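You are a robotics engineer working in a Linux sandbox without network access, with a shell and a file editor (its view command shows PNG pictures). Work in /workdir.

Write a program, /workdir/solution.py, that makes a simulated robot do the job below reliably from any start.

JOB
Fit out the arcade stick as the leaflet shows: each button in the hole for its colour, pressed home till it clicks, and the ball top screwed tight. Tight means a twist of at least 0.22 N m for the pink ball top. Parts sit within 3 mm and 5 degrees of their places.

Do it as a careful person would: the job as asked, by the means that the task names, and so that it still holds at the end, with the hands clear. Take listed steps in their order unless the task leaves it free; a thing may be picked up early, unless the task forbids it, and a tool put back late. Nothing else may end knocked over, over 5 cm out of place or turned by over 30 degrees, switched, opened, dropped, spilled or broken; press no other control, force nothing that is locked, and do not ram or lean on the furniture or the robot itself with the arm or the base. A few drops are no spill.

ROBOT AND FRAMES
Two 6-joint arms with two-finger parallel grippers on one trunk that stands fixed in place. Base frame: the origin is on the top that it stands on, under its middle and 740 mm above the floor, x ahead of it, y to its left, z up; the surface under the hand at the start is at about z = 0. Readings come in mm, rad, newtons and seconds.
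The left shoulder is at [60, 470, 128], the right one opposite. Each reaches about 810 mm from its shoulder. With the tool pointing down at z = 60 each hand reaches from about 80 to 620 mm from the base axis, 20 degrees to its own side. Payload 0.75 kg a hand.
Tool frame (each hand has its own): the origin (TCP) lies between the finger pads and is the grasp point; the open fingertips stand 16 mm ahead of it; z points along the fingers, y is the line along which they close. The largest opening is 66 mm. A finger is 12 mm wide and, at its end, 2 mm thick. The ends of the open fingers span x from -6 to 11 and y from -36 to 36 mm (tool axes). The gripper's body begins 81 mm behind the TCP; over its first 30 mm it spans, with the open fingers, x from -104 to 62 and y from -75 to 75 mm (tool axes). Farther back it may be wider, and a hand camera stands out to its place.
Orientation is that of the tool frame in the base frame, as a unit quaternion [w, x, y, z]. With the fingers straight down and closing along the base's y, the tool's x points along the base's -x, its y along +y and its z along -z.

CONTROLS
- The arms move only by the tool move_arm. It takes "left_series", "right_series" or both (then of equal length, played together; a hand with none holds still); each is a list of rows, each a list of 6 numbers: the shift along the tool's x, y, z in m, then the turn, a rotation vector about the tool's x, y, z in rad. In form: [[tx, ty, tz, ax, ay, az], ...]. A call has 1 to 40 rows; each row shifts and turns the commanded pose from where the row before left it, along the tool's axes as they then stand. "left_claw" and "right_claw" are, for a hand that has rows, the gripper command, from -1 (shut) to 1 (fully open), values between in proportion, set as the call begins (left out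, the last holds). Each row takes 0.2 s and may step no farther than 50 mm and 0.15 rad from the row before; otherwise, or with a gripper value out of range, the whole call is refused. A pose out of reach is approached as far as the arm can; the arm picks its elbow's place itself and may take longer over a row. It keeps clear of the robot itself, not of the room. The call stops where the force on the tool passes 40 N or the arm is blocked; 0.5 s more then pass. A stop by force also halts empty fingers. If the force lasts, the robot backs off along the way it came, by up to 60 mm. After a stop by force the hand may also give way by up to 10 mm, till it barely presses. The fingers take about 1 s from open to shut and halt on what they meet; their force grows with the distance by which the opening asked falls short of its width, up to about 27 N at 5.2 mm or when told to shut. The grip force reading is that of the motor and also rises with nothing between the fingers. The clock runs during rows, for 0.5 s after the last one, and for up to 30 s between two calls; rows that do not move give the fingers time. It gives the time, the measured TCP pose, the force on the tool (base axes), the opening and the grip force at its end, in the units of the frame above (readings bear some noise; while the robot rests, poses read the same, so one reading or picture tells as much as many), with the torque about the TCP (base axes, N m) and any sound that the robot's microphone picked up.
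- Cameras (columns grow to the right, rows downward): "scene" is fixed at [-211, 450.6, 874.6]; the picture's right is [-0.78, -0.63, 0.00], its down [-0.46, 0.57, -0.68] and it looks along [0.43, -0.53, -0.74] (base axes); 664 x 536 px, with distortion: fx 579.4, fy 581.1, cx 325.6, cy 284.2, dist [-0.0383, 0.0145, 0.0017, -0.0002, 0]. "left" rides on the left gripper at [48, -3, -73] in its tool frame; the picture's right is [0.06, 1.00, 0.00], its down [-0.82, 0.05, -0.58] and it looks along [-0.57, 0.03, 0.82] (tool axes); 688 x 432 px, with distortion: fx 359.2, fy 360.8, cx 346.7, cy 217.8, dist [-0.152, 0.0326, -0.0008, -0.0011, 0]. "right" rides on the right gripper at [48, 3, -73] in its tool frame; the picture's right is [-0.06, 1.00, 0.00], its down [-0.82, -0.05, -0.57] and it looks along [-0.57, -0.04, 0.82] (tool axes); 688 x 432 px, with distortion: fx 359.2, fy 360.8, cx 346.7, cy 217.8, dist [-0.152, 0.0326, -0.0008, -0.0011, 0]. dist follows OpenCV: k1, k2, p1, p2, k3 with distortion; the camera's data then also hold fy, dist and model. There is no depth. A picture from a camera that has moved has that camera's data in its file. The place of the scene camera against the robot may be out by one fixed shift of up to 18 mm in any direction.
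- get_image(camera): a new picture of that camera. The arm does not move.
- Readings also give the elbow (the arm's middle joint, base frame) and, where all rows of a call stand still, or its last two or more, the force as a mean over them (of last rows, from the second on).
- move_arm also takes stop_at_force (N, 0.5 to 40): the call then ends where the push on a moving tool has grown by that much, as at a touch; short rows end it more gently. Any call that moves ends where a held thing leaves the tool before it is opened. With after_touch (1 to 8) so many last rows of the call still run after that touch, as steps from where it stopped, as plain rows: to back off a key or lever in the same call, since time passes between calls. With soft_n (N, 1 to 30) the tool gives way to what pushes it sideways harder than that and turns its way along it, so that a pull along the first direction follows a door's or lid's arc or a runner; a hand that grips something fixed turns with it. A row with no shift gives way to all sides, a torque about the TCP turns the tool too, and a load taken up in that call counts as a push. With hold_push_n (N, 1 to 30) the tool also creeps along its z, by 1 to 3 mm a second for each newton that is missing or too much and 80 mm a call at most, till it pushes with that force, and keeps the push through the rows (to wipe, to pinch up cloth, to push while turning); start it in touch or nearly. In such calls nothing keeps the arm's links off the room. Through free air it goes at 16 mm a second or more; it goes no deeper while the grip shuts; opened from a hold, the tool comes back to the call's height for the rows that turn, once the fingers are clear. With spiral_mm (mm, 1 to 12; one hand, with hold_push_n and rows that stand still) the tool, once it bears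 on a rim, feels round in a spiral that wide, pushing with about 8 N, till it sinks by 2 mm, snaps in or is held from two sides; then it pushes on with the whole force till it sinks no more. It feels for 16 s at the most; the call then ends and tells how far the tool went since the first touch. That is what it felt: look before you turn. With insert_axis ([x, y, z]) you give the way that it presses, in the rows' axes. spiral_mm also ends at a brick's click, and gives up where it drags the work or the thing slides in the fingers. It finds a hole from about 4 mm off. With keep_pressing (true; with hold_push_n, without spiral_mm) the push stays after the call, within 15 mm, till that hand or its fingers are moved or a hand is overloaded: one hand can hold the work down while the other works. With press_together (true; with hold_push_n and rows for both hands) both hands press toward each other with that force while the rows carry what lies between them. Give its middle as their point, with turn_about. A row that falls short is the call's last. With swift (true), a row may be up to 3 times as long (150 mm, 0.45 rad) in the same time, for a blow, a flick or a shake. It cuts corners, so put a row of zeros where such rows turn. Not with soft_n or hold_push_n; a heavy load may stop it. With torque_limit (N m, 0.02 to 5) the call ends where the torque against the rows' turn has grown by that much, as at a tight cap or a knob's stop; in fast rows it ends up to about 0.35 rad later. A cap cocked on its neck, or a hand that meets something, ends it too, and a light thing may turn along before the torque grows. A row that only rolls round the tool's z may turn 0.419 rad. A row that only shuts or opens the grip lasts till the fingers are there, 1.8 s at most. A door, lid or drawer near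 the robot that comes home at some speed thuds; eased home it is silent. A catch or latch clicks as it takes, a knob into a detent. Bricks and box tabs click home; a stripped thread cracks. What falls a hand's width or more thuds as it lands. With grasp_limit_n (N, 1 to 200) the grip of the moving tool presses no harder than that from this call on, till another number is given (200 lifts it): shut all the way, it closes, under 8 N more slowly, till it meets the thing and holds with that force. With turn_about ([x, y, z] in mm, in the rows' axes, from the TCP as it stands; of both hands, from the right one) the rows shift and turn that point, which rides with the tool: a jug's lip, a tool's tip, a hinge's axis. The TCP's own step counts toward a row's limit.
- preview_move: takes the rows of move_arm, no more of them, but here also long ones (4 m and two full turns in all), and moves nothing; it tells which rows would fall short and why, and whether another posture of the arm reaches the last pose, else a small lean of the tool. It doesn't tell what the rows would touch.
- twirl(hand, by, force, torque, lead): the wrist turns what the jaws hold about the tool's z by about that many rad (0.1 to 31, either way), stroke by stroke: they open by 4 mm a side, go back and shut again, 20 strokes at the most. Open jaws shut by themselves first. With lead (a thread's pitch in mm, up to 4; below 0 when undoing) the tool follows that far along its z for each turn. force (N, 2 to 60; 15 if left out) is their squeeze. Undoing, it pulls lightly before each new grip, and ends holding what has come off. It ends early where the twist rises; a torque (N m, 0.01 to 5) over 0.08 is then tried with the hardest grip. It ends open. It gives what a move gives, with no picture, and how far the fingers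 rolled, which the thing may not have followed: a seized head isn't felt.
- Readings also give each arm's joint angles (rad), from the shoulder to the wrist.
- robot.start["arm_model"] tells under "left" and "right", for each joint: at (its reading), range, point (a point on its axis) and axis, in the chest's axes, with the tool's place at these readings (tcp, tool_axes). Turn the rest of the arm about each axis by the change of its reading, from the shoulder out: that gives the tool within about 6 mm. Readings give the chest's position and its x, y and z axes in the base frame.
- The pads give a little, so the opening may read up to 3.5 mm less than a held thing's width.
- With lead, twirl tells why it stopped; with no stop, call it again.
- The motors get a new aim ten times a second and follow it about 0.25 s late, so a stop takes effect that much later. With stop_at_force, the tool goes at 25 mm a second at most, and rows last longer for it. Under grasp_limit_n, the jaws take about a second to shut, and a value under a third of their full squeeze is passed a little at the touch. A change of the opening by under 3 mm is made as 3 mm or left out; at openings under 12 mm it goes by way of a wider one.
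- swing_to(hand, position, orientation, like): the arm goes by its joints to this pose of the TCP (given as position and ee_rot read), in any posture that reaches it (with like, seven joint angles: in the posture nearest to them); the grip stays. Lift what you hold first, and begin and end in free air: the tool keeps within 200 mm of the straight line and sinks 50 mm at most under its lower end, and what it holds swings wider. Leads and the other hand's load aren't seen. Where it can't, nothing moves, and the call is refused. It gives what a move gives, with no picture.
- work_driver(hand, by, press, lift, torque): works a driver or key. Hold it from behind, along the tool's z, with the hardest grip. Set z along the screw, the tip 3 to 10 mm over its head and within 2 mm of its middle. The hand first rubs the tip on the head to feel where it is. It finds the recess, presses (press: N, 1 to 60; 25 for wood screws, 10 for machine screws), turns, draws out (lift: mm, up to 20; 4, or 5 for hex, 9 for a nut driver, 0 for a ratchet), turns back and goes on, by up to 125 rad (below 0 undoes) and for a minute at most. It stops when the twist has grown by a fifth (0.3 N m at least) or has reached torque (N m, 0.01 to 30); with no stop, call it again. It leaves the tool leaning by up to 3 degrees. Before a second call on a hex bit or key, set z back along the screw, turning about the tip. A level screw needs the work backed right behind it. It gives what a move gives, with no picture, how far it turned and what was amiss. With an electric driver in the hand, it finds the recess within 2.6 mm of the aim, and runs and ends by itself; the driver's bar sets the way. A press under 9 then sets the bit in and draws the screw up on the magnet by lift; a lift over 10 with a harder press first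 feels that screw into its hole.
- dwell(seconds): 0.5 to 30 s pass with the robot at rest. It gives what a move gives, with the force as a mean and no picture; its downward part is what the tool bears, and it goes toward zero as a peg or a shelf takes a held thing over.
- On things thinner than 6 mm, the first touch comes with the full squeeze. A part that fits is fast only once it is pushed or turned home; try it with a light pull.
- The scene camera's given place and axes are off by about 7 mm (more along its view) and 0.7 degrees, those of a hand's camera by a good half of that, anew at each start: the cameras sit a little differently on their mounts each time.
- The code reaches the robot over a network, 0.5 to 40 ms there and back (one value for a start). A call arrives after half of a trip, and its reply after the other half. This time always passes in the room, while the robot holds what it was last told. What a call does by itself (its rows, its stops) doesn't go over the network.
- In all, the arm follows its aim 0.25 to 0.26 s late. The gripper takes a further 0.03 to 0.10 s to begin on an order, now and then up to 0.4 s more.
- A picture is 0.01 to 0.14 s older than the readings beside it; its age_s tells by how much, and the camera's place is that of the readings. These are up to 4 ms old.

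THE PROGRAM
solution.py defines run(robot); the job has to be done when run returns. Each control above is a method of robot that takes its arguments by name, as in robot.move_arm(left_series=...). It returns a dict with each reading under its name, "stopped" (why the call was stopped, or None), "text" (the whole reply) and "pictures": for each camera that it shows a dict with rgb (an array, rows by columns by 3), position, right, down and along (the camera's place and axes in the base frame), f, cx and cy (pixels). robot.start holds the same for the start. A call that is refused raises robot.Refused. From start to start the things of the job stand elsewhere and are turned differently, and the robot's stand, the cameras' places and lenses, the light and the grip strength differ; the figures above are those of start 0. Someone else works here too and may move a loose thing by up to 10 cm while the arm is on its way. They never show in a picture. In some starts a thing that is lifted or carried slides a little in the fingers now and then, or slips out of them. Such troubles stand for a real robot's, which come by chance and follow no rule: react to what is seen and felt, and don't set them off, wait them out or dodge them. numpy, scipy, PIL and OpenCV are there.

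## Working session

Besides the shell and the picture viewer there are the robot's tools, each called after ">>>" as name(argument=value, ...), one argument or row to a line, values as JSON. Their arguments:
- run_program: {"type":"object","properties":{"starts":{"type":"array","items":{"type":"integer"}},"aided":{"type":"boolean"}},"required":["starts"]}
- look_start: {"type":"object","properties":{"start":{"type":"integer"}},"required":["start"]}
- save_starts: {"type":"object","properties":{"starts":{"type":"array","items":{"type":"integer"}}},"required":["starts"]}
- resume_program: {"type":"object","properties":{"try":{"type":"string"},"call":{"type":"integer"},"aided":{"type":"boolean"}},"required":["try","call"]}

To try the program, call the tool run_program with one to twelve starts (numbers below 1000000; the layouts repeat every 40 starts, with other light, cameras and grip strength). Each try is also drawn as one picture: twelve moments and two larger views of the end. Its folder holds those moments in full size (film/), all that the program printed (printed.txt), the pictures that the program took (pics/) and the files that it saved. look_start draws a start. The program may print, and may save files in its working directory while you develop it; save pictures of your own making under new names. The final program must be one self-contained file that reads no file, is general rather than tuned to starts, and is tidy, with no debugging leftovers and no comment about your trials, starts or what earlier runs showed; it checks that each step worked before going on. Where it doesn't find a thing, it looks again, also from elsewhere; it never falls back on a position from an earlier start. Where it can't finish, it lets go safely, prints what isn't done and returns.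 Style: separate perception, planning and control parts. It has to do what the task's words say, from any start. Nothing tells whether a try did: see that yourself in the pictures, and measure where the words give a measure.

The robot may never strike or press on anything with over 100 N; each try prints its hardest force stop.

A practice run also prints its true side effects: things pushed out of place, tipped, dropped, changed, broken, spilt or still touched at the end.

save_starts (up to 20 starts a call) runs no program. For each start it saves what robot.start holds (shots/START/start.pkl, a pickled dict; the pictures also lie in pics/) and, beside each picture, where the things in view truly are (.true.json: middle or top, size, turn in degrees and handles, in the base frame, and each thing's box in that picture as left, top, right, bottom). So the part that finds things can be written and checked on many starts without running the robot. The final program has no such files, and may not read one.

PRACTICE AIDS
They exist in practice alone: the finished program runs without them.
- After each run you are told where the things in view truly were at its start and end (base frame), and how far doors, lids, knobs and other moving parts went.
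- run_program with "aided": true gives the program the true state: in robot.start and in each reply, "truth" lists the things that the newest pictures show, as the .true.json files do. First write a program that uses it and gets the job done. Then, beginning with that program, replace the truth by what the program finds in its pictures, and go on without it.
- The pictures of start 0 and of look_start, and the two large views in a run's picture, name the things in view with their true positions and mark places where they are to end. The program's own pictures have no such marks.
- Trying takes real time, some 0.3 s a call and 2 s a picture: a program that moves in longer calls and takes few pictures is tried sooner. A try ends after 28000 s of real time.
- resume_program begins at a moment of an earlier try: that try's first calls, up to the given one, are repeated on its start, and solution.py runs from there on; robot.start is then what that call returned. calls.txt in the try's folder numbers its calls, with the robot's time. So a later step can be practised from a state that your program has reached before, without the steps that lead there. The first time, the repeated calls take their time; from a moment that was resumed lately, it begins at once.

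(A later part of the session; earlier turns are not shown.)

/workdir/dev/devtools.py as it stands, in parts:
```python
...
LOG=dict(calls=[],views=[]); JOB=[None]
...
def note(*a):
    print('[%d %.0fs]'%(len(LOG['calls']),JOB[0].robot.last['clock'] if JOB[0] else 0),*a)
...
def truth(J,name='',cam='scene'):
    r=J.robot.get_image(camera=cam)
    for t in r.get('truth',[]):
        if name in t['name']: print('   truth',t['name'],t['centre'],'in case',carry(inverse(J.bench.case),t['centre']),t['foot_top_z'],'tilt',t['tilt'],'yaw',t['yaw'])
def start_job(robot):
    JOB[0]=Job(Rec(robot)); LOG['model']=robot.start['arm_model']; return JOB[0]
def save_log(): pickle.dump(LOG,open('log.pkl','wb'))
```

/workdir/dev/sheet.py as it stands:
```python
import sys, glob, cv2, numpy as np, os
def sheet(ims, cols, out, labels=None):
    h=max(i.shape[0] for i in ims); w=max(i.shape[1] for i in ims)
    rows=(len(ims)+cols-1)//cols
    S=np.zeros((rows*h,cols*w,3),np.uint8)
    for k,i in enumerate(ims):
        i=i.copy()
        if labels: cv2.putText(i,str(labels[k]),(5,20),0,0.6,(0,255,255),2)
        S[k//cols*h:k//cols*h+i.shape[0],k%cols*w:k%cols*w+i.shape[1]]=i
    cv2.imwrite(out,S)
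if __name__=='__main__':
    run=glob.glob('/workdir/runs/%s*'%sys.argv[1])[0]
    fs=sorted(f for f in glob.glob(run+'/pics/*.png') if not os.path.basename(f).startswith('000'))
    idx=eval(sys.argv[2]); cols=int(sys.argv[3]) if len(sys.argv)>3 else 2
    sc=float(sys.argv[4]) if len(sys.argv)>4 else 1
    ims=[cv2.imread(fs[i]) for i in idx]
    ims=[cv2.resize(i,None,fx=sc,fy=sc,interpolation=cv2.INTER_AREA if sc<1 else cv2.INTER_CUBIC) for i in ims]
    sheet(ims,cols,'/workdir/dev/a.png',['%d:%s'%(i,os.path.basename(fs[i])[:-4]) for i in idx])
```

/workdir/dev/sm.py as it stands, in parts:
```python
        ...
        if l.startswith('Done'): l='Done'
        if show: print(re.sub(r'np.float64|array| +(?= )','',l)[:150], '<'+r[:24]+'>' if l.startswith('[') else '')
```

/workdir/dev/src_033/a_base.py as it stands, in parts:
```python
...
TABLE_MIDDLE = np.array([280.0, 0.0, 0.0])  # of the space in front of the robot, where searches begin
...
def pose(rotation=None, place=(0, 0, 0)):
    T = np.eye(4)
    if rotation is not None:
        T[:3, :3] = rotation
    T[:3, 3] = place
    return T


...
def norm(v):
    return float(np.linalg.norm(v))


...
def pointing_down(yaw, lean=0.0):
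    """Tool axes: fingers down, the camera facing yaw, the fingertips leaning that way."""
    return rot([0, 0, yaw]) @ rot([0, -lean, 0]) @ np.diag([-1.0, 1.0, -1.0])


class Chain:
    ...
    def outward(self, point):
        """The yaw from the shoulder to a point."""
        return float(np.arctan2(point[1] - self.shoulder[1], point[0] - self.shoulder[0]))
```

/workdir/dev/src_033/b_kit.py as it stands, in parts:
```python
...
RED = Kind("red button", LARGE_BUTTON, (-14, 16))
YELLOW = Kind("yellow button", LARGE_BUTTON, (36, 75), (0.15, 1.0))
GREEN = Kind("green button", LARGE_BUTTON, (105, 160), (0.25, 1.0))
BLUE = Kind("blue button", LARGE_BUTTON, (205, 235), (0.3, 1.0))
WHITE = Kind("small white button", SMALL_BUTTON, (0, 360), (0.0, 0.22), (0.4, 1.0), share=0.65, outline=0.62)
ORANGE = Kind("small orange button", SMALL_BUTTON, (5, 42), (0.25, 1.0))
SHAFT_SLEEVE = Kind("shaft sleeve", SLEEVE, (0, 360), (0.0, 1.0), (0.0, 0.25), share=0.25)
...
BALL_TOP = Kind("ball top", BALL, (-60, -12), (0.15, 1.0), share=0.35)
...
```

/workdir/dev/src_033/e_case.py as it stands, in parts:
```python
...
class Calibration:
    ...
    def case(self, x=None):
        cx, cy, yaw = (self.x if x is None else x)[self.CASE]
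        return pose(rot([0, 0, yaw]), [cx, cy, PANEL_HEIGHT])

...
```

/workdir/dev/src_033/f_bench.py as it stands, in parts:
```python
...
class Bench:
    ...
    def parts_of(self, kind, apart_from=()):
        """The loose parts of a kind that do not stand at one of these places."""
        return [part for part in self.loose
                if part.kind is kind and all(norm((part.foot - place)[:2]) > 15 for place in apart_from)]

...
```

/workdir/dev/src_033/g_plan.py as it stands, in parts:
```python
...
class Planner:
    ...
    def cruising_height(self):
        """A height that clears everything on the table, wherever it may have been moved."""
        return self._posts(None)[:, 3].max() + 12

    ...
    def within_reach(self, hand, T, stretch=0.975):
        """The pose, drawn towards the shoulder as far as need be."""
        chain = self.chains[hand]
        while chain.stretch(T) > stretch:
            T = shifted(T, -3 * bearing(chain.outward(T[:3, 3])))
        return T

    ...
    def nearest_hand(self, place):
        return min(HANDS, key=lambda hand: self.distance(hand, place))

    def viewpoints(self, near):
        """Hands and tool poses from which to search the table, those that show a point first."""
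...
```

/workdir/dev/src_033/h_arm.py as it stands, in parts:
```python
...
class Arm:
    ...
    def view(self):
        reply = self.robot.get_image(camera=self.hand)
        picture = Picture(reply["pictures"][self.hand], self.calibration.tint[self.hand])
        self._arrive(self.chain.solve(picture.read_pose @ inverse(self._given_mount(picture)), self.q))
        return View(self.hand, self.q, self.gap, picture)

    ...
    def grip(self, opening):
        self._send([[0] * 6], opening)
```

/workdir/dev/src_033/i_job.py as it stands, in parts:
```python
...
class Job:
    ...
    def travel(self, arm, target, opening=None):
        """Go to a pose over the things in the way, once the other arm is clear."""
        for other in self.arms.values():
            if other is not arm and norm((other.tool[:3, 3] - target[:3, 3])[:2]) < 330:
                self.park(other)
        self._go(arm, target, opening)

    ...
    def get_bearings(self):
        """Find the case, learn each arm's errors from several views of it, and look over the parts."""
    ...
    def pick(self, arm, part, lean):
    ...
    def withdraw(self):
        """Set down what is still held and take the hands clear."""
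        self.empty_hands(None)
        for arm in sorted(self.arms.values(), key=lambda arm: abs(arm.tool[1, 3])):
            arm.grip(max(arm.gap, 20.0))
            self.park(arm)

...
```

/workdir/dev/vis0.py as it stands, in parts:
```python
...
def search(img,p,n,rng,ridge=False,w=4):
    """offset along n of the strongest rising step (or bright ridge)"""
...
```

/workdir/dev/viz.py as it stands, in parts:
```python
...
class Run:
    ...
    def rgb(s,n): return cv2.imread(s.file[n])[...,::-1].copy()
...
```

```bash
cd /workdir && cat dev/src/f_bench.py; cat dev/src/a_base.py | sed -n 1,105p; cat dev/devtools.py
```

```text
# ---- the bench ----------------------------------------------------------------------

# Parts are looked for in this part of the table: x from, x to, y to either side. The leaflet stands behind it.
WORK_AREA = (60.0, 465.0, 640.0)
ARM_BASE_RADIUS = 100.0


@dataclass
class View:
    """A picture from a hand's camera, with that arm's motor angles and opening."""
    hand: str
    q: np.ndarray
    gap: float
    picture: Picture


class Bench:
    """What is known about the case and the parts."""

    def __init__(self, chains):
        self.calibration = Calibration(chains)
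        self.seated = {}  # the kind of button in each filled hole
        self.stack = []  # the kinds on the shaft
        self.loose = []
        self.held = dict.fromkeys(HANDS)  # a part with its pose in the tool frame

    @property
    def case(self):
        return self.calibration.case()

    def on_panel(self, points):
        return (np.abs(carry(inverse(self.case), points)[..., :2]) < PANEL_HALF).all(axis=-1)

    def beside_case(self, points):
        """How far points lie outside the case's outline."""
        return (np.abs(carry(inverse(self.case), points)[..., :2]) - CASE_HALF).max(axis=-1)

    def fixtures(self):
        """The shapes and poses of the shaft and of what is on it."""
        seats = [(BARE_SHAFT, SHAFT)] + [(kind.shape, seat_of(kind, None)) for kind in self.stack]
        return [(shape, self.case @ pose(None, seat)) for shape, seat in seats]

    def buttons(self):
        """The shapes and poses of the seated buttons."""
        return [(kind.shape, self.case @ pose(None, seat_of(kind, hole))) for hole, kind in self.seated.items()]

    def holds(self, kind, hole):
        """Whether a part has been put into this hole, or onto the shaft."""
        return kind in self.stack if hole is None else hole in self.seated

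    def put(self, kind, hole):
        if hole is None:
            self.stack.append(kind)
        else:
            self.seated[hole] = kind

    def take_back(self, kind, hole):
        if hole is None:
            self.stack.remove(kind)
        else:
            del self.seated[hole]

    def parts_of(self, kind, apart_from=()):
        """The loose parts of a kind that do not stand at one of these places."""
        return [part for part in self.loose
                if part.kind is kind and all(norm((part.foot - place)[:2]) > 15 for place in apart_from)]

    def forget(self, place):
        """Forget the loose part that was thought to stand at a place."""
        self.loose = [part for part in self.loose if norm((part.foot - place)[:2]) > 12]

    def _to_camera(self, view):
        return inverse(self.calibration.camera(view.hand, view.q))

    def _finger_mask(self, view):
        return finger_mask(view.picture, view.gap, inverse(self.calibration.mount(view.hand)), 4)

    def _mask(self, view, things):
        """The pixels that the fingers, what they hold and these shapes and poses may cover."""
        mask, to_camera, held = self._finger_mask(view), self._to_camera(view), self.held[view.hand]
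        if held:
            mask |= silhouette(view.picture, held.kind.shape, inverse(self.calibration.mount(view.hand)) @ held.pose)
        for shape, T in things:
            mask |= silhouette(view.picture, shape, to_camera @ T, max(0.0, PANEL_HEIGHT - T[2, 3]))
        return mask

    def _panel_cover(self, view):
        riding = [(part.kind.shape, part.pose) for part in self.loose if part.middle[2] > PANEL_HEIGHT - 5]
        return self._mask(view, self.fixtures() + riding)

    def see_case(self, view):
        """Refine the case's place. False if it is not about where it was."""
        hidden = self._panel_cover(view)
        for slide, reaches in ((0.2, (7, 4, 2, 2)), (3.0, (16, 11, 7, 4, 2, 2))):
            self.calibration.loosen_case(slide)
            if self.calibration.see_case(view.hand, view.q, view.picture, self.seated, hidden, reaches):
                return True
        return False

    def find_case(self, view):
        """Search a picture from high up for the case. What lies on the case has moved with it."""
        before, riding = self.case, [part for part in self.loose if part.middle[2] > PANEL_HEIGHT - 5]
        if not self.calibration.find_case(view.hand, view.q, view.picture, self.seated, self._mask(view, [])):
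            return False
        for part in riding:
            part.pose = self.case @ inverse(before) @ part.pose
        return True

    def see_held(self, view, slide=2.0):
        """Measure how the part sits in the fingers, by what is above the panel. False if it does not show there."""
        held, mount = self.held[view.hand], self.calibration.mount(view.hand)
        shape, hidden, best = held.kind.shape, self._finger_mask(view), (None, 0.0)
        above = PANEL_HEIGHT + 1 - carry(self.calibration.tool(view.hand, view.q), held.foot)[2]
        guesses = [(slide, (0, 0, 0))] + [(2.0, (x, 0, z)) for x in (0, -5, 5) for z in (0, 5, -5)]
        for spread, shift in guesses:
            spreads = (spread,) * 3 + (0.08 if shape is not BALL else 0.001,) * 2
            guess = inverse(mount) @ shifted(held.pose, shift)
            fit = fit_part(view.picture, shape, hidden, guess, spreads, (9, 6, 4, 3, 2, 2), above)
            if fit[1] > best[1] + 0.05:
                best = fit
            if best[1] > 0.78:
                break
        held.quality = best[1]
        if held.quality > 0.5:
            held.pose = mount @ best[0]
        return held.quality > 0.5

    def see_fitted(self, view, kind, seat):
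        """The pose, in the case's frame, of a part that is on its way into its seat. None if it is not there."""
        shape, to_camera = kind.shape, self._to_camera(view) @ self.case
        hidden, fits = self._finger_mask(view), []
        for height in (0.5, 4, 8, 13, 18):
            guess = to_camera @ pose(None, seat + height * UP)
            tilt = 0.001 if shape is BALL else 0.005 * height
            fits.append(fit_part(view.picture, shape, hidden, guess, (0.5, 0.5, 2, tilt, tilt), (7, 4, 3, 2, 2),
                                 -seat[2] - height))
            if fits[-1][1] > 0.8:
                break
        fitted, quality = max(fits, key=lambda fit: fit[1])
        colour = 1.0 if shape is SLEEVE else colour_shares(view.picture, kind, fitted, shape.rim * UP[None])[0]
        self.last = "q %.2f colour %.2f" % (quality, colour) #DEV
        return inverse(to_camera) @ fitted if quality > 0.6 and colour > 0.3 else None

    def see_parts(self, view, radius=260.0):
        """Find the parts that stand within a radius of the tool, and keep them in mind."""
        camera, picture = inverse(self._to_camera(view)), view.picture
        cell = max(1.2, camera[2, 3] / 130)
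        steps = np.arange(-radius, radius, cell)
        feet = np.stack(np.meshgrid(steps, steps, [0.0]), axis=-1).reshape(-1, 3)
        feet[:, :2] += self.calibration.tool(view.hand, view.q)[:2, 3]
        feet = feet[(feet[:, 0] > WORK_AREA[0]) & (feet[:, 0] < WORK_AREA[1]) & (np.abs(feet[:, 1]) < WORK_AREA[2])]
        for chain in self.calibration.chains.values():
            feet = feet[np.linalg.norm((feet - chain.shoulder)[:, :2], axis=1) > ARM_BASE_RADIUS]
        on_panel, beside = feet[self.on_panel(feet)] + PANEL_HEIGHT * UP, self.beside_case(feet)
        on_panel = on_panel[beside_holes(carry(inverse(self.case), on_panel)) > 0]
        hidden = self._mask(view, self.fixtures() + self.buttons())
        found = []
        for kind in KINDS:
            low = feet[beside > kind.shape.radius - 3] + (PEG_HEIGHT if kind is DUST_WASHER else TRAY_HEIGHT) * UP
            rim = low + kind.shape.rim * UP
            entry = rim + (camera[:3, 3] - rim) * ((PANEL_HEIGHT - rim[:, 2:]) / (camera[2, 3] - rim[:, 2:]))
            places = np.vstack([low[~self.on_panel(entry)], on_panel])
            found += find_standing(picture, camera, hidden, kind, places)
        kept = []
        for part in sorted(found, key=lambda part: -part.quality):
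            if not any(part.overlaps(other) for other in kept):
                kept.append(part)
        self.loose = [part for part in self.loose if not any(part.overlaps(other) for other in kept)] + kept
        self.seen = kept #DEV
        return kept


"""Fit out the arcade stick: eleven buttons, shaft sleeve, dust washer and ball top.

Lengths are in mm and angles in rad. A pose is a 4 x 4 matrix.
The file has six parts: the kit, geometry, perception, planning, control, and the job that strings them together.
"""
import re
from dataclasses import dataclass
from functools import cached_property

import cv2
import numpy as np
from scipy.ndimage import map_coordinates
from scipy.spatial.transform import Rotation

HANDS = ("left", "right")
UP = np.array([0.0, 0.0, 1.0])
FULL_OPENING = 66.0
TABLE_MIDDLE = np.array([280.0, 0.0, 0.0])  # of the space in front of the robot, where searches begin


#KIT


# =====================================================================================
# Geometry
# =====================================================================================


def rot(vector):
    return cv2.Rodrigues(np.asarray(vector, float))[0]


def rotvec(matrix):
    return Rotation.from_matrix(matrix[:3, :3]).as_rotvec()


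def pose(rotation=None, place=(0, 0, 0)):
    T = np.eye(4)
    if rotation is not None:
        T[:3, :3] = rotation
    T[:3, 3] = place
    return T


def inverse(T):
    return pose(T[:3, :3].T, -T[:3, :3].T @ T[:3, 3])


def carry(T, points):
    return np.asarray(points, float) @ T[:3, :3].T + T[:3, 3]


def small_pose(x):
    """The pose for a shift x[:3] and a turn x[3:]."""
    return pose(rot(x[3:]), x[:3])


def six(T):
    """The inverse of small_pose."""
    return np.r_[T[:3, 3], rotvec(T)]


def shifted(T, by):
    return pose(T[:3, :3], T[:3, 3] + by)


def norm(v):
    return float(np.linalg.norm(v))


def unit(v):
    v = np.asarray(v, float)
    return v / np.maximum(np.linalg.norm(v, axis=-1, keepdims=True), 1e-12)


def turn_onto(a, b):
    """The smallest rotation that takes direction a to direction b."""
    axis = np.cross(a, b)
    if norm(axis) < 1e-9:
        axis = np.cross(a, [0.6, 0.8, 0.0])
    return rot(unit(axis) * angle_between(a, b))


def angle_between(a, b):
    return float(np.arctan2(norm(np.cross(a, b)), np.dot(a, b)))


def wrap(angle):
    return (angle + np.pi) % (2 * np.pi) - np.pi


def circle(count):
    a = np.linspace(0, 2 * np.pi, count, endpoint=False)
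    return np.c_[np.cos(a), np.sin(a), np.zeros(count)]


def bearing(yaw):
    return np.array([np.cos(yaw), np.sin(yaw), 0.0])


def pointing_down(yaw, lean=0.0):
    """Tool axes: fingers down, the camera facing yaw, the fingertips leaning that way."""
    return rot([0, 0, yaw]) @ rot([0, -lean, 0]) @ np.diag([-1.0, 1.0, -1.0])


import pickle, time, sys, traceback
np.set_printoptions(precision=2, suppress=True, linewidth=200)
LOG=dict(calls=[],views=[]); JOB=[None]
class Rec:
    """logs calls"""
    def __init__(s,robot): s.r=robot; s.start=robot.start; s.Refused=robot.Refused; s.last=robot.start
    def __getattr__(s,name):
        def f(**k):
            r=getattr(s.r,name)(**k); LOG['calls'].append((name,k,{a:b for a,b in r.items() if a!='pictures'}))
            if 'clock' in r: s.last=r
            if name=='move_arm' and (r['stopped'] or 'heard' in r['text'] or 'out of reach' in r['text']): note('   <<',extra(r))
            return r
        return f
def extra(r):
    return ' | '.join(l for l in r['text'].split('\n') if not l.startswith(('left_','right_','chest','clock','left joints','right joints')))
def note(*a):
    print('[%d %.0fs]'%(len(LOG['calls']),JOB[0].robot.last['clock'] if JOB[0] else 0),*a)
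_view=Arm.view
def view(self):
    v=_view(self); b=JOB[0].bench; cal=b.calibration; h=b.held[self.hand]
    LOG['views'].append(dict(call=len(LOG['calls']),hand=self.hand,q=v.q,gap=v.gap,f=v.picture.focal,c=v.picture.centre,dist=v.picture.dist,x=cal.x.copy(),tint=cal.tint[self.hand],P=cal.covariance.copy(),
        seated={k:n.name for k,n in b.seated.items()},stack=[k.name for k in b.stack],loose=[(p.kind.name,p.pose.copy()) for p in b.loose],held=h and (h.kind.name,h.pose.copy())))
    return v
Arm.view=view
def truth(J,name='',cam='scene'):
    r=J.robot.get_image(camera=cam)
    for t in r.get('truth',[]):
        if name in t['name']: print('   truth',t['name'],t['centre'],'in case',carry(inverse(J.bench.case),t['centre']),t['foot_top_z'],'tilt',t['tilt'],'yaw',t['yaw'])
def start_job(robot):
    JOB[0]=Job(Rec(robot)); LOG['model']=robot.start['arm_model']; return JOB[0]
def save_log(): pickle.dump(LOG,open('log.pkl','wb'))
```

```bash
cd /workdir && python3 - <<'E'
import glob,re,numpy as np
n=0
for f in sorted(glob.glob('runs/*/printed.txt')):
    t=open(f).read()
    if 'ROUTE' not in t: continue
    n+=1
    out=[]
    for l in t.splitlines():
        m=re.search(r'hover (.*?) \[(.*?)\] q(.*?) moved \[(.*?)\]',l)
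        if m and np.linalg.norm(np.array(m.group(4).split(),float)[:2])>15: out.append('%s %s'%(m.group(1),np.array(m.group(4).split(),float).round()[:2]))
        if 'is not where it was' in l: out.append(l[13:].replace(' is not where it was','?'))
        if 'left the tool' in l and '<<' in l: out.append('SLIP')
        m=re.match(r'\[(\d+) .*?\] case \[(.*?)\]',l)
        if m and int(m.group(1))>20: out.append('CASE')
    if out: print(f.split('/')[1],out[:5])
print(n)
E
```

```text
014_start0 [' the small white button?', ' the small orange button?']
019_start1 ['SLIP']
020_start0 ['CASE', ' the case?']
020_start6 ['CASE', ' the case?', 'CASE', ' the case?', 'CASE']
020_start8 ['small white button [ 51. -87.]', 'CASE', ' the case?']
021_start11 ['yellow button [29. 11.]', 'SLIP', 'CASE', ' the case?', ' the ball top?']
021_start12 [' the dust washer?']
021_start13 ['CASE', 'CASE', 'CASE', ' the case?']
021_start14 [' the dust washer?', ' the dust washer?', ' the dust washer?', ' the dust washer?', ' the dust washer?']
021_start9 [' the dust washer?', ' the dust washer?', ' the dust washer?', ' the dust washer?', ' the dust washer?']
022_start11 ['yellow button [ 54. -69.]']
022_start16 [' the small white button?', ' the dust washer?']
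022_start19 ['yellow button [-15. -25.]']
026_start18 ['small orange button?']
026_start19 ['small orange button [  4. -15.]']
026_start22 ['small white button?']
026_start23 ['small white button?']
026_start24 ['CASE', 'small orange button?']
026_start25 ['CASE']
026_start26 ['small orange button [79. -7.]']
028_start30 ['blue button [52. -5.]']
028_start32 ['dust washer?']
028_start34 ['shaft sleeve?']
028_start36 ['small orange button [66. -2.]']
029_start140 ['yellow button?', 'shaft sleeve?']
029_start141 ['small white button?', 'small white button?', 'small white button?', 'small white button?', 'small white button?']
029_start144 ['red button [ 30. -29.]']
029_start149 ['dust washer?']
031_start152 ['shaft sleeve?']
031_start153 ['yellow button [ 80. -58.]']
031_start156 ['yellow button [ 71. -73.]']
031_start157 ['CASE']
033_start160 ['small orange button?', 'SLIP']
033_start161 ['small white button?']
033_start163 ['small orange button?']
033_start167 ['ball top [-45. -63.]']
033_start170 ['blue button [ -7. -54.]']
81
```

```bash
cd /workdir && for r in 019_start1 021_start11; do grep -B5 -A8 "<< .*left the tool" runs/$r/printed.txt | cut -c1-200; echo; done; ls shots | head -50 | tr '\n' ' '; cat shots/0/pics/000_scene.true.json | head -c 1200
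```

```text
[219 404s]   regrip roll -2.394 Tz 0.03 F [ 2.1 -4.   1.6] gap 32.5 gf 8.4 at [ 1.44 -0.35 38.34] 
[220 407s] stroke roll 2.388 Tz 0.04 F [ 0.5 -1.   0.1] gap 31.7 gf 9.7 at [ 0.95  0.59 38.86] 
[224 413s]   regrip roll -2.396 Tz 0.00 F [-2.7  4.6  0.4] gap 31.0 gf 10.5 at [ 2.55 -1.31 38.91] 
[225 416s] stroke roll 2.378 Tz 0.08 F [0.4 2.2 3.1] gap 30.3 gf 8.7 at [ 1.47  2.15 40.16] 
[229 422s]   regrip roll -2.392 Tz 0.02 F [-1.9  4.6 -0.4] gap 30.2 gf 10.5 at [ 2.22 -0.73 39.81] 
[230 425s]    << stopped in row 5 (left hand): the held thing left the tool; the commanded pose is now the measured one
[230 425s] stroke roll -0.625 Tz -0.01 F [-0.9  1.8 -0.2] gap 0.0 gf 11.4 at [  5.17 -17.63  39.1 ] stopped in row 5 (left hand): the held thing left the tool; the commanded pose is now the 
   truth pink ball top [253.0, -31.0, 95.0] in case [-82.4   -5.16  41.  ] [79.0, 112.0] tilt 0 yaw 101.0
[233 427s] open roll -0.978 Tz 0.00 F [ 0.5 -1.1  1.1] gap 43.5 gf 0.1 at [  4.79 -18.78  39.22] 
[234 428s] shut roll -0.988 Tz -0.01 F [-0.6 -0.1 -0.3] gap 0.0 gf 17.6 at [  5.05 -19.47  39.39] 
[235 429s] step roll -0.975 Tz 0.03 F [ 2.2 -6.9  1.9] gap 0.0 gf 17.0 at [  5.57 -18.18  39.21] 
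[236 430s] step roll -0.956 Tz 0.00 F [ 1.7 -5.   2.2] gap 0.0 gf 16.8 at [  5.26 -18.41  38.51] 
[237 431s] step roll -0.937 Tz 0.03 F [-0.9  2.3 -0.6] gap 0.0 gf 17.4 at [  5.34 -18.56  38.5 ] 
[238 432s] step roll -0.914 Tz 0.03 F [-2.7  4.2 -1.5] gap 0.0 gf 17.4 at [  5.22 -18.18  38.51] 

[315 562s]   missed by [ 1.38  0.93 -1.27]
[317 564s] line up [0.61 0.03 3.14] tilt 0.4 in hand [-0.08 -0.07 21.15] [ 0.11 -0.22] q 0.98 (186, 193)
[319 566s] line up [-0.31 -0.43  1.78] tilt 0.2 in hand [-0.1  -0.09 21.14] [ 0.11 -0.22] q 0.91 (179, 182)
[321 571s] sunk [-0.08  1.04 -2.41] tilt 0.5 in hand [-1.91  0.19 20.16] [ 0.11 -0.22] q 0.65 (153, 158) [-0.2  1.1 -2.4]
[323 575s] sunk [-1.25  5.18 -2.78] tilt 0.9 in hand [-2.25 -0.17 19.83] [ 0.11 -0.22] q 0.68 (149, 152) [ 1.8 -2.7  3.1]
[325 579s]    << stopped in row 4 (left hand): the held thing left the tool; the commanded pose is now the measured one
Trying again: the left arm was stopped: stopped in row 4 (left hand): the held thing left the tool; the commanded pose is now the measured one
[325 579s] SLIPPED at [191.36 -60.4  129.27]
   truth pink ball top [195.0, -74.0, 101.0] in case [-77.9 -22.   47. ] [85.0, 118.0] tilt 0 yaw 170.0
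[329 587s] survey right [170. -70. 210.] []
[331 590s] survey right [300. -70. 210.] []
[334 598s] survey left [170.  70. 210.] [small white button [ 211.2 -105.    55.2] q0.73]
[336 600s] survey left [300.  70. 210.] []
[338 604s] survey right [ 170. -260.  210.] [ball top [202.1 -46.   56.4] q0.76]

0 1 10 11 12 13 14 140 141 142 143 144 145 146 147 148 149 15 150 151 152 153 154 155 156 157 158 159 16 17 18 19 2 20 21 22 23 24 25 26 27 28 29 3 30 31 32 33 34 35 {"time_s": 0.0, "things": [{"name": "arcade stick case", "centre": [290.0, -51.0, 44.0], "size": [280.0, 192.0, 88.0], "yaw": -90.0, "tilt": 0, "foot_top_z": [0.0, 89.0], "box": [203, 243, 377, 394]}, {"name": "shaft sleeve", "centre": [303.0, 179.0, 17.0], "size": [13.0, 13.0, 25.0], "yaw": -100.0, "tilt": 0, "foot_top_z": [4.0, 29.0], "box": [193, 384, 204, 398]}, {"name": "dust washer", "centre": [316.0, 253.0, 17.0], "size": [38.0, 38.0, 2.0], "yaw": -100.0, "tilt": 0, "foot_top_z": [16.0, 18.0], "box": [149, 404, 172, 424]}, {"name": "red arcade button", "centre": [300.0, -355.0, 18.0], "size": [33.0, 33.0, 28.0], "yaw": -90.0, "tilt": 0, "foot_top_z": [4.0, 32.0], "box": [374, 224, 390, 241]}, {"name": "yellow arcade button", "centre": [225.0, -280.0, 18.0], "size": [33.0, 33.0, 28.0], "yaw": -90.0, "tilt": 0, "foot_top_z": [4.0, 32.0], "box": [382, 258, 397, 276]}, {"name": "green arcade button", "centre": [375.0, -355.0, 18.0], "size": [33.0, 33.0, 28.0], "yaw": -90.0, "tilt": 0, "foot_top_z": [4.0, 32.0], "box": [348, 211, 363, 226]}, {"name": "blue arcade button", "centre": [225.0, -430.0, 18.0], "size": [33.0, 33.0, 28.0], "yaw": -90.0, "tilt": 0, "foot_top_z": [4.0, 32.
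```

```bash
cd /workdir && sed -n 105,200p dev/src/a_base.py; cat > dev/e14.py <<'E'
def truths(J,r): 
    return [(t['name'],t['centre'],t['tilt'],t['yaw'],t['foot_top_z']) for t in r.get('truth',[])]
def run(robot):
    J=start_job(robot); rng=np.random.default_rng(int(robot.start['right_position'][0]*10)); LOG['truth']={}
    try:
        J.get_bearings()
        order=[WHITE,ORANGE,WHITE,SHAFT_SLEEVE,BALL_TOP,RED,YELLOW,GREEN,BLUE,RED,YELLOW,GREEN]; done=[]
        for i,kind in enumerate(order):
            try:
                parts=[p for p in J.bench.parts_of(kind) if all(norm((p.foot-d)[:2])>20 for d in done)]
                if not parts: continue
                p=parts[0]; hand=J.planner.nearest_hand(p.foot); arm=J.arms[hand]
                J.pick(arm,p,0.0)
                goal=J.bench.case[:3,3]+np.r_[rng.normal(0,40,2),0]; s=rng.uniform(0.1,1.0)
                at=p.foot+s*(goal-p.foot); at[2]=J.planner.cruising_height()+rng.uniform(25,35)
                lean=[0,0.7,0.7][i%3]
                J.travel(arm,J.planner.within_reach(hand,pose(pointing_down(arm.chain.outward(at)+rng.uniform(-.5,.5),lean),at),0.93))
                arm.grip(60); J.bench.held[hand]=None; arm.grip(60)
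                r=J.robot.get_image(camera='scene')
                near=sorted([t for t in truths(J,r) if kind.name.split()[-2] in t[0] and 'tray' not in t[0]],key=lambda t:norm((np.array(t[1])-at)[:2]))
                note('DROP',kind.name,'lean',lean,'at',at.round(),'->',near[:1])
            except (Trouble,ValueError) as e: note('trouble',e)
        for hand,T in J.planner.viewpoints(TABLE_MIDDLE):
            if abs(T[1,3])<450:
                J.travel(J.arms[hand],T,66); J.arms[hand].view(); LOG['truth'][len(LOG['calls'])]=LOG['calls'][-1][2].get('truth')
        J.withdraw(); truth(J)
    except Exception: traceback.print_exc(file=sys.stdout)
    finally: save_log(); print(' '*2100+'.')
E
python3 dev/build.py dev/e14.py
```

```text
class Chain:
    """Kinematics of one arm, in the six joints that move."""

    def __init__(self, model, chest):
        self.used = [j for j, axis in enumerate(model["axis"]) if any(axis)]
        self.home = np.array(model["at"])[self.used]
        self.limits = np.array(model["range"])[self.used]
        self.axes = unit(np.array(model["axis"])[self.used])
        self.points = np.array(model["point"])[self.used] + chest
        axes = Rotation.from_matrix(np.array(model["tool_axes"]).T).as_matrix()
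        self.tool = pose(axes, np.array(model["tcp"]) + chest)
        self.shoulder = self.points[1]
        self.sense = np.sign(self.axes[0, 2])  # the two arms are mirror images
        self.span = norm(self.points[2] - self.points[1]) + norm(self.points[4] - self.points[2])
        self.hand_length = norm(self.tool[:3, 3] - self.points[4])

    def frames(self, q):
        T, frames = np.eye(4), []
        for axis, point, change in zip(self.axes, self.points, q - self.home):
            R = rot(axis * change)
            T = T @ pose(R, point - R @ point)
            frames.append(T)
        return frames

    def forward(self, q):
        return self.frames(q)[-1] @ self.tool

    def jacobian(self, q):
        frames = self.frames(q)
        tcp = (frames[-1] @ self.tool)[:3, 3]
        axes = np.array([T[:3, :3] @ a for T, a in zip(frames, self.axes)])
        points = np.array([carry(T, p) for T, p in zip(frames, self.points)])
        return np.vstack([np.cross(axes, tcp - points).T, axes.T])

    def solve(self, target, seed):
        """Joint angles near seed that give the target pose, or come nearest to it."""
        q = np.array(seed, float)
        scale = np.array([1, 1, 1, 200, 200, 200.0])
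        for _ in range(60):
            T = self.forward(q)
            error = scale * np.r_[target[:3, 3] - T[:3, 3], rotvec(target[:3, :3] @ T[:3, :3].T)]
            if norm(error) < 0.003:
                break
            J = self.jacobian(q) * scale[:, None]
            step = np.linalg.solve(J.T @ J + np.eye(6) * (1 + norm(error)), J.T @ error)
            q += step * min(1.0, 0.3 / np.abs(step).max())
        return q

    def wrist(self, T):
        return T[:3, 3] - self.hand_length * T[:3, 2]

    def stretch(self, T):
        """The share of its full length that the arm needs for tool pose T."""
        return norm(self.wrist(T) - self.shoulder) / self.span

    def posture(self, T):
        """Joint angles with the elbow up that come near to a tool pose that points downward."""
        yaw = self.outward(self.wrist(T))
        roll = wrap(yaw - np.arctan2(T[1, 1], T[0, 1]) + np.pi / 2)
        return np.array([yaw * self.sense, 0.0, 1.7, 0.0, 1.45, roll * self.sense])

    def outward(self, point):
        """The yaw from the shoulder to a point."""
        return float(np.arctan2(point[1] - self.shoulder[1], point[0] - self.shoulder[0]))
```

>>> run_program(
  starts=[1,4,7],
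  aided=true,
)

```text
start 1: the program ran to its end; ended at 282 s after 151 calls; force stops 0; side effects: none; picture: runs/034_start1/film.png
truly, at the start (base frame, mm): arcade stick case middle [257.0, -117.0, 44.0], turned -92.0 degrees; shaft sleeve middle [326.0, 108.0, 17.0], turned -95.0 degrees; dust washer middle [333.0, 183.0, 17.0], turned -95.0 degrees; red arcade button middle [296.0, -389.0, 18.0], turned 142.0 degrees; yellow arcade button middle [225.0, -330.0, 18.0], turned -90.0 degrees; green arcade button middle [375.0, -405.0, 18.0], turned -90.0 degrees; blue arcade button middle [225.0, -480.0, 18.0], turned -90.0 degrees; yellow arcade button middle [300.0, -480.0, 18.0], turned -90.0 degrees; blue arcade button middle [375.0, -330.0, 18.0], turned -90.0 degrees; red arcade button middle [225.0, -405.0, 18.0], turned -90.0 degrees; green arcade button middle [300.0, -330.0, 18.0], turned -90.0 degrees; small white button middle [234.0, 192.0, 18.0], turned -95.0 degrees; small orange button middle [227.0, 118.0, 18.0], turned -95.0 degrees; small white button middle [241.0, 267.0, 18.0], turned -95.0 degrees; pink ball top middle [340.0, 257.0, 20.0], turned -95.0 degrees; white button tray middle [315.0, -410.0, 6.0], turned -90.0 degrees
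truly, at the end (base frame, mm): arcade stick case middle [257.0, -117.0, 44.0], turned -92.0 degrees; shaft sleeve middle [340.0, 87.0, 10.0], turned -45.0 degrees; dust washer middle [332.0, 185.0, 17.0], turned -96.0 degrees; red arcade button middle [305.0, -136.0, 68.0], turned 128.0 degrees; yellow arcade button middle [62.0, 3.0, 14.0], turned 43.0 degrees; green arcade button middle [439.0, -165.0, 16.0], turned 80.0 degrees; blue arcade button middle [267.0, -144.0, 62.0], turned -10.0 degrees; yellow arcade button middle [282.0, -369.0, 18.0], turned -83.0 degrees; blue arcade button middle [375.0, -331.0, 18.0], turned -90.0 degrees; red arcade button middle [304.0, -297.0, 20.0], turned 87.0 degrees; green arcade button middle [339.0, -297.0, 21.0], turned -16.0 degrees; small white button middle [232.0, 195.0, 18.0], turned -96.0 degrees; small orange button middle [304.0, -77.0, 67.0], turned -126.0 degrees; small white button middle [240.0, 270.0, 18.0], turned -96.0 degrees; pink ball top middle [224.0, -140.0, 63.0], turned -123.0 degrees; white button tray middle [315.0, -410.0, 6.0], turned -90.0 degrees
 67.0] in case [-37.39  45.59  13.  ] [48.0, 86.0] tilt 84 yaw -126.0
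   truth small white button [240.0, 270.0, 18.0] in case [-382.26  -29.01  -36.  ] [4.0, 32.0] tilt 0 yaw -96.0
   truth pink ball top [224.0, -140.0, 63.0] in case [ 28.04 -32.44   9.  ] [34.0, 92.0] tilt 68 yaw -123.0
   truth white button tray [315.0, -410.0, 6.0] in case [295.12  66.79 -48.  ] [0.0, 12.0] tilt 0 yaw -90.0
                                                                                                                                                                                                                                                                                                                                                                                                                                                                                                                                                                                                                                                                                                                                                                                                                                                                                                                                                                                                                                                                                                                                                                                                                                                                                                                                                                                                                                                                                                                                                                                                                                                                                                                                                                                                                                                                                                                                                                                                                                                                                                                                                        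                            .

start 4: the program ran to its end; ended at 276 s after 152 calls; force stops 0; side effects: none; picture: runs/034_start4/film.png
truly, at the start (base frame, mm): arcade stick case middle [309.0, -57.0, 44.0], turned 85.0 degrees; shaft sleeve middle [340.0, 181.0, 17.0], turned -91.0 degrees; dust washer middle [341.0, 256.0, 17.0], turned -91.0 degrees; red arcade button middle [316.0, -369.0, 18.0], turned 135.0 degrees; yellow arcade button middle [225.0, -280.0, 18.0], turned -90.0 degrees; green arcade button middle [375.0, -355.0, 18.0], turned -90.0 degrees; blue arcade button middle [225.0, -430.0, 18.0], turned -90.0 degrees; yellow arcade button middle [300.0, -430.0, 18.0], turned -90.0 degrees; blue arcade button middle [375.0, -280.0, 18.0], turned -90.0 degrees; red arcade button middle [225.0, -355.0, 18.0], turned -90.0 degrees; green arcade button middle [300.0, -280.0, 18.0], turned -90.0 degrees; small white button middle [241.0, 258.0, 18.0], turned -91.0 degrees; small orange button middle [240.0, 183.0, 18.0], turned -91.0 degrees; small white button middle [243.0, 333.0, 18.0], turned -91.0 degrees; pink ball top middle [343.0, 331.0, 20.0], turned -91.0 degrees; white button tray middle [315.0, -360.0, 6.0], turned -90.0 degrees
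truly, at the end (base frame, mm): arcade stick case middle [309.0, -57.0, 44.0], turned 85.0 degrees; shaft sleeve middle [319.0, 114.0, 6.0], turned -19.0 degrees; dust washer middle [340.0, 258.0, 17.0], turned -92.0 degrees; red arcade button middle [413.0, -325.0, 18.0], turned 137.0 degrees; yellow arcade button middle [301.0, -31.0, 63.0], turned 90.0 degrees; green arcade button middle [479.0, -112.0, 17.0], turned -49.0 degrees; blue arcade button middle [346.0, 4.0, 63.0], turned -19.0 degrees; yellow arcade button middle [300.0, -430.0, 18.0], turned -90.0 degrees; blue arcade button middle [375.0, -280.0, 18.0], turned -91.0 degrees; red arcade button middle [325.0, -63.0, 68.0], turned -64.0 degrees; green arcade button middle [416.0, -265.0, 18.0], turned -57.0 degrees; small white button middle [239.0, 261.0, 18.0], turned -91.0 degrees; small orange button middle [365.0, 99.0, 13.0], turned 131.0 degrees; small white button middle [248.0, 156.0, 18.0], turned -122.0 degrees; pink ball top middle [268.0, 272.0, 21.0], turned 148.0 degrees; white button tray middle [315.0, -360.0, 6.0], turned -90.0 degrees
, 13.0] in case [155.25 -43.44 -41.  ] [-7.0, 33.0] tilt 84 yaw 131.0
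   truth small white button [248.0, 156.0, 18.0] in case [202.13  77.97 -36.  ] [4.0, 32.0] tilt 0 yaw -122.0
   truth pink ball top [268.0, 272.0, 21.0] in case [319.41  67.88 -33.  ] [-8.0, 49.0] tilt 126 yaw 148.0
   truth white button tray [315.0, -360.0, 6.0] in case [-306.33  -32.53  -48.  ] [0.0, 12.0] tilt 0 yaw -90.0
                                                                                                                                                                                                                                                                                                                                                                                                                                                                                                                                                                                                                                                                                                                                                                                                                                                                                                                                                                                                                                                                                                                                                                                                                                                                                                                                                                                                                                                                                                                                                                                                                                                                                                                                                                                                                                                                                                                                                                                                                                                                                                                                                        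                            .

start 7: the program ran to its end; ended at 279 s after 147 calls; force stops 0; side effects: none; picture: runs/034_start7/film.png
truly, at the start (base frame, mm): arcade stick case middle [233.0, -31.0, 44.0], turned -7.0 degrees; shaft sleeve middle [346.0, 167.0, 17.0], turned -88.0 degrees; dust washer middle [344.0, 242.0, 17.0], turned -88.0 degrees; red arcade button middle [268.0, -329.0, 18.0], turned -2.0 degrees; yellow arcade button middle [217.0, -273.0, 18.0], turned -88.0 degrees; green arcade button middle [369.0, -343.0, 18.0], turned -88.0 degrees; blue arcade button middle [221.0, -423.0, 18.0], turned -88.0 degrees; yellow arcade button middle [296.0, -420.0, 18.0], turned -88.0 degrees; blue arcade button middle [366.0, -268.0, 18.0], turned -88.0 degrees; red arcade button middle [219.0, -348.0, 18.0], turned -88.0 degrees; green arcade button middle [292.0, -271.0, 18.0], turned -88.0 degrees; small white button middle [244.0, 239.0, 18.0], turned -88.0 degrees; small orange button middle [246.0, 164.0, 18.0], turned -88.0 degrees; small white button middle [242.0, 314.0, 18.0], turned -88.0 degrees; pink ball top middle [342.0, 317.0, 20.0], turned -88.0 degrees; purple t-shirt middle [592.0, 438.0, 44.0], its own corners (two of the hem, then the upper outer ends) [[498.0, 430.0, 3.0], [602.0, 456.0, 2.0], [511.0, 309.0, 12.0], [523.0, 497.0, 1.0]], the middle of its top edge [702.0, 406.0, 5.0], 12% lying open
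truly, at the end (base frame, mm): arcade stick case middle [233.0, -31.0, 44.0], turned -7.0 degrees; shaft sleeve middle [359.0, 182.0, 10.0], turned -119.0 degrees; dust washer middle [342.0, 244.0, 17.0], turned -88.0 degrees; red arcade button middle [232.0, -102.0, 68.0], turned 23.0 degrees; yellow arcade button middle [229.0, -145.0, 14.0], turned -105.0 degrees; green arcade button middle [220.0, -34.0, 64.0], turned 109.0 degrees; blue arcade button middle [221.0, -424.0, 18.0], turned -95.0 degrees; yellow arcade button middle [279.0, 26.0, 68.0], turned 30.0 degrees; blue arcade button middle [323.0, -118.0, 70.0], turned 114.0 degrees; red arcade button middle [268.0, -76.0, 68.0], turned -73.0 degrees; green arcade button middle [240.0, -400.0, 20.0], turned 130.0 degrees; small white button middle [242.0, 241.0, 18.0], turned -88.0 degrees; small orange button middle [305.0, 179.0, 18.0], turned -88.0 degrees; small white button middle [305.0, 137.0, 17.0], turned -37.0 degrees; pink ball top middle [285.0, 90.0, 16.0], turned 155.0 degrees; white button tray middle [309.0, -350.0, 6.0], turned -88.0 degrees
179.0, 18.0] in case [ 40.52 216.63 -36.  ] [4.0, 32.0] tilt 0 yaw -88.0
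   truth small white button [305.0, 137.0, 17.0] in case [ 45.7  174.95 -37.  ] [-4.0, 38.0] tilt 84 yaw -37.0
   truth pink ball top [285.0, 90.0, 16.0] in case [ 31.65 125.85 -38.  ] [0.0, 33.0] tilt 0 yaw 155.0
   truth white button tray [309.0, -350.0, 6.0] in case [ 109.7  -307.84  -48.  ] [0.0, 12.0] tilt 0 yaw -88.0
                                                                                                                                                                                                                                                                                                                                                                                                                                                                                                                                                                                                                                                                                                                                                                                                                                                                                                                                                                                                                                                                                                                                                                                                                                                                                                                                                                                                                                                                                                                                                                                                                                                                                                                                                                                                                                                                                                                                                                                                                                                                                                                                                           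                         .
```

```bash
cd /workdir && grep -h "DROP\|trouble" runs/034_*/printed.txt | sed 's/np.float64//g' | cut -c1-170; python3 - <<'E'
import sys; sys.path.insert(0,'/workdir/dev')
from viz import *
ims=[]
for r in ('034_start1','034_start4','034_start7'):
    R=Run(r); ns=sorted(R.L['truth']); print(ns,[R.views[n]['hand'][0] for n in ns])
    ims+=[R.rgb(n)[...,::-1] for n in ns[:2]]
sheet(ims,2,'/workdir/dev/a.png',['']*6)
E
```

```text
[24 55s] trouble the small white button is not where it was
[32 74s] DROP small orange button lean 0.7 at [286. -34. 126.] -> [('small orange button', [304.0, -77.0, 67.0], 84, -126.0, [48.0, 86.0])]
[41 90s] DROP shaft sleeve lean 0 at [320.  80. 126.] -> [('shaft sleeve', [340.0, 87.0, 10.0], 90, -45.0, [2.0, 19.0])]
[50 107s] DROP ball top lean 0.7 at [ 239. -127.  134.] -> [('pink ball top', [224.0, -140.0, 63.0], 68, -123.0, [34.0, 92.0])]
[59 126s] DROP red button lean 0.7 at [ 254. -186.  133.] -> [('red arcade button', [288.0, -138.0, 68.0], 180, 119.0, [54.0, 82.0])]
[67 141s] DROP yellow button lean 0 at [ 288. -364.  128.] -> [('yellow arcade button', [282.0, -369.0, 18.0], 0, -83.0, [4.0, 32.0])]
[75 154s] DROP green button lean 0.7 at [ 332. -313.  127.] -> [('green arcade button', [300.0, -330.0, 18.0], 0, -90.0, [4.0, 32.0])]
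[85 173s] DROP blue button lean 0.7 at [ 246. -147.  126.] -> [('blue arcade button', [267.0, -144.0, 62.0], 42, -6.0, [36.0, 88.0])]
[93 187s] DROP red button lean 0 at [ 253. -317.  127.] -> [('red arcade button', [303.0, -304.0, 20.0], 84, 87.0, [-2.0, 42.0])]
[101 201s] DROP yellow button lean 0.7 at [ 262. -146.  130.] -> [('yellow arcade button', [282.0, -369.0, 18.0], 0, -83.0, [4.0, 32.0])]
[111 219s] DROP green button lean 0.7 at [ 306. -275.  127.] -> [('green arcade button', [339.0, -297.0, 21.0], 148, -16.0, [-1.0, 43.0])]
[28 60s] DROP small white button lean 0 at [249. 154. 131.] -> [('small white button', [250.0, 154.0, 18.0], 0, -121.0, [4.0, 32.0])]
[36 73s] DROP small orange button lean 0.7 at [247. 159. 132.] -> [('small orange button', [365.0, 99.0, 13.0], 84, 131.0, [-7.0, 33.0])]
[44 87s] DROP shaft sleeve lean 0 at [333. 141. 130.] -> [('shaft sleeve', [319.0, 114.0, 6.0], 90, -19.0, [-2.0, 15.0])]
[52 100s] DROP ball top lean 0.7 at [332. 168. 131.] -> [('pink ball top', [268.0, 272.0, 21.0], 126, 148.0, [-8.0, 49.0])]
[60 115s] DROP red button lean 0.7 at [ 317. -335.  128.] -> [('red arcade button', [225.0, -355.0, 18.0], 0, -90.0, [4.0, 32.0])]
[68 129s] DROP yellow button lean 0 at [ 249. -242.  128.] -> [('yellow arcade button', [244.0, -249.0, 18.0], 0, -101.0, [4.0, 32.0])]
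[76 142s] DROP green button lean 0.7 at [ 297. -235.  131.] -> [('green arcade button', [416.0, -264.0, 18.0], 180, -57.0, [4.0, 32.0])]
[85 162s] DROP blue button lean 0.7 at [319. -65. 133.] -> [('blue arcade button', [346.0, 4.0, 63.0], 121, -19.0, [37.0, 89.0])]
[94 178s] DROP red button lean 0 at [324. -56. 136.] -> [('red arcade button', [324.0, -64.0, 68.0], 0, -63.0, [54.0, 82.0])]
[103 195s] DROP yellow button lean 0.7 at [ 273. -109.  130.] -> [('yellow arcade button', [301.0, -31.0, 63.0], 122, 90.0, [36.0, 90.0])]
[111 210s] DROP green button lean 0.7 at [ 345. -156.  128.] -> [('green arcade button', [479.0, -112.0, 17.0], 142, -49.0, [-8.0, 42.0])]
[29 63s] DROP small white button lean 0 at [254.  89. 134.] -> [('small white button', [306.0, 135.0, 17.0], 84, -37.0, [-4.0, 38.0])]
[31 66s] trouble the small orange button is not where it was
[33 71s] trouble the small white button is not where it was
[41 88s] DROP shaft sleeve lean 0 at [330. 118. 135.] -> [('shaft sleeve', [359.0, 182.0, 10.0], 90, -119.0, [2.0, 19.0])]
[49 102s] DROP ball top lean 0.7 at [281. 115. 135.] -> [('pink ball top', [285.0, 90.0, 16.0], 0, 155.0, [0.0, 33.0])]
[58 123s] DROP red button lean 0.7 at [257. -89. 130.] -> [('red arcade button', [265.0, -76.0, 68.0], 0, -77.0, [54.0, 82.0])]
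[66 136s] DROP yellow button lean 0 at [ 257. -158.  132.] -> [('yellow arcade button', [229.0, -145.0, 14.0], 0, -105.0, [0.0, 28.0])]
[74 151s] DROP green button lean 0.7 at [249. -73. 136.] -> [('green arcade button', [220.0, -34.0, 64.0], 123, 109.0, [36.0, 91.0])]
[82 166s] DROP blue button lean 0.7 at [ 286. -127.  133.] -> [('blue arcade button', [323.0, -118.0, 70.0], 84, 114.0, [45.0, 95.0])]
[90 182s] DROP red button lean 0 at [255. -99. 133.] -> [('red arcade button', [232.0, -102.0, 68.0], 0, 23.0, [54.0, 82.0])]
[98 198s] DROP yellow button lean 0.7 at [280. -67. 130.] -> [('yellow arcade button', [229.0, -145.0, 14.0], 0, -105.0, [0.0, 28.0])]
[106 213s] DROP green button lean 0.7 at [ 198. -140.  134.] -> [('green arcade button', [220.0, -34.0, 64.0], 123, 109.0, [36.0, 91.0])]
[113, 116, 119, 122, 124, 126, 128, 130, 132, 134, 136, 138, 140, 142, 144, 146] ['l', 'r', 'l', 'r', 'l', 'r', 'l', 'r', 'l', 'r', 'l', 'r', 'l', 'r', 'l', 'r']
[114, 117, 120, 123, 125, 127, 129, 131, 133, 135, 137, 139, 141, 143, 145, 147] ['l', 'r', 'l', 'r', 'l', 'r', 'l', 'r', 'l', 'r', 'l', 'r', 'l', 'r', 'l', 'r']
[109, 112, 115, 118, 120, 122, 124, 126, 128, 130, 132, 134, 136, 138, 140, 142] ['l', 'r', 'l', 'r', 'l', 'r', 'l', 'r', 'l', 'r', 'l', 'r', 'l', 'r', 'l', 'r']
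```

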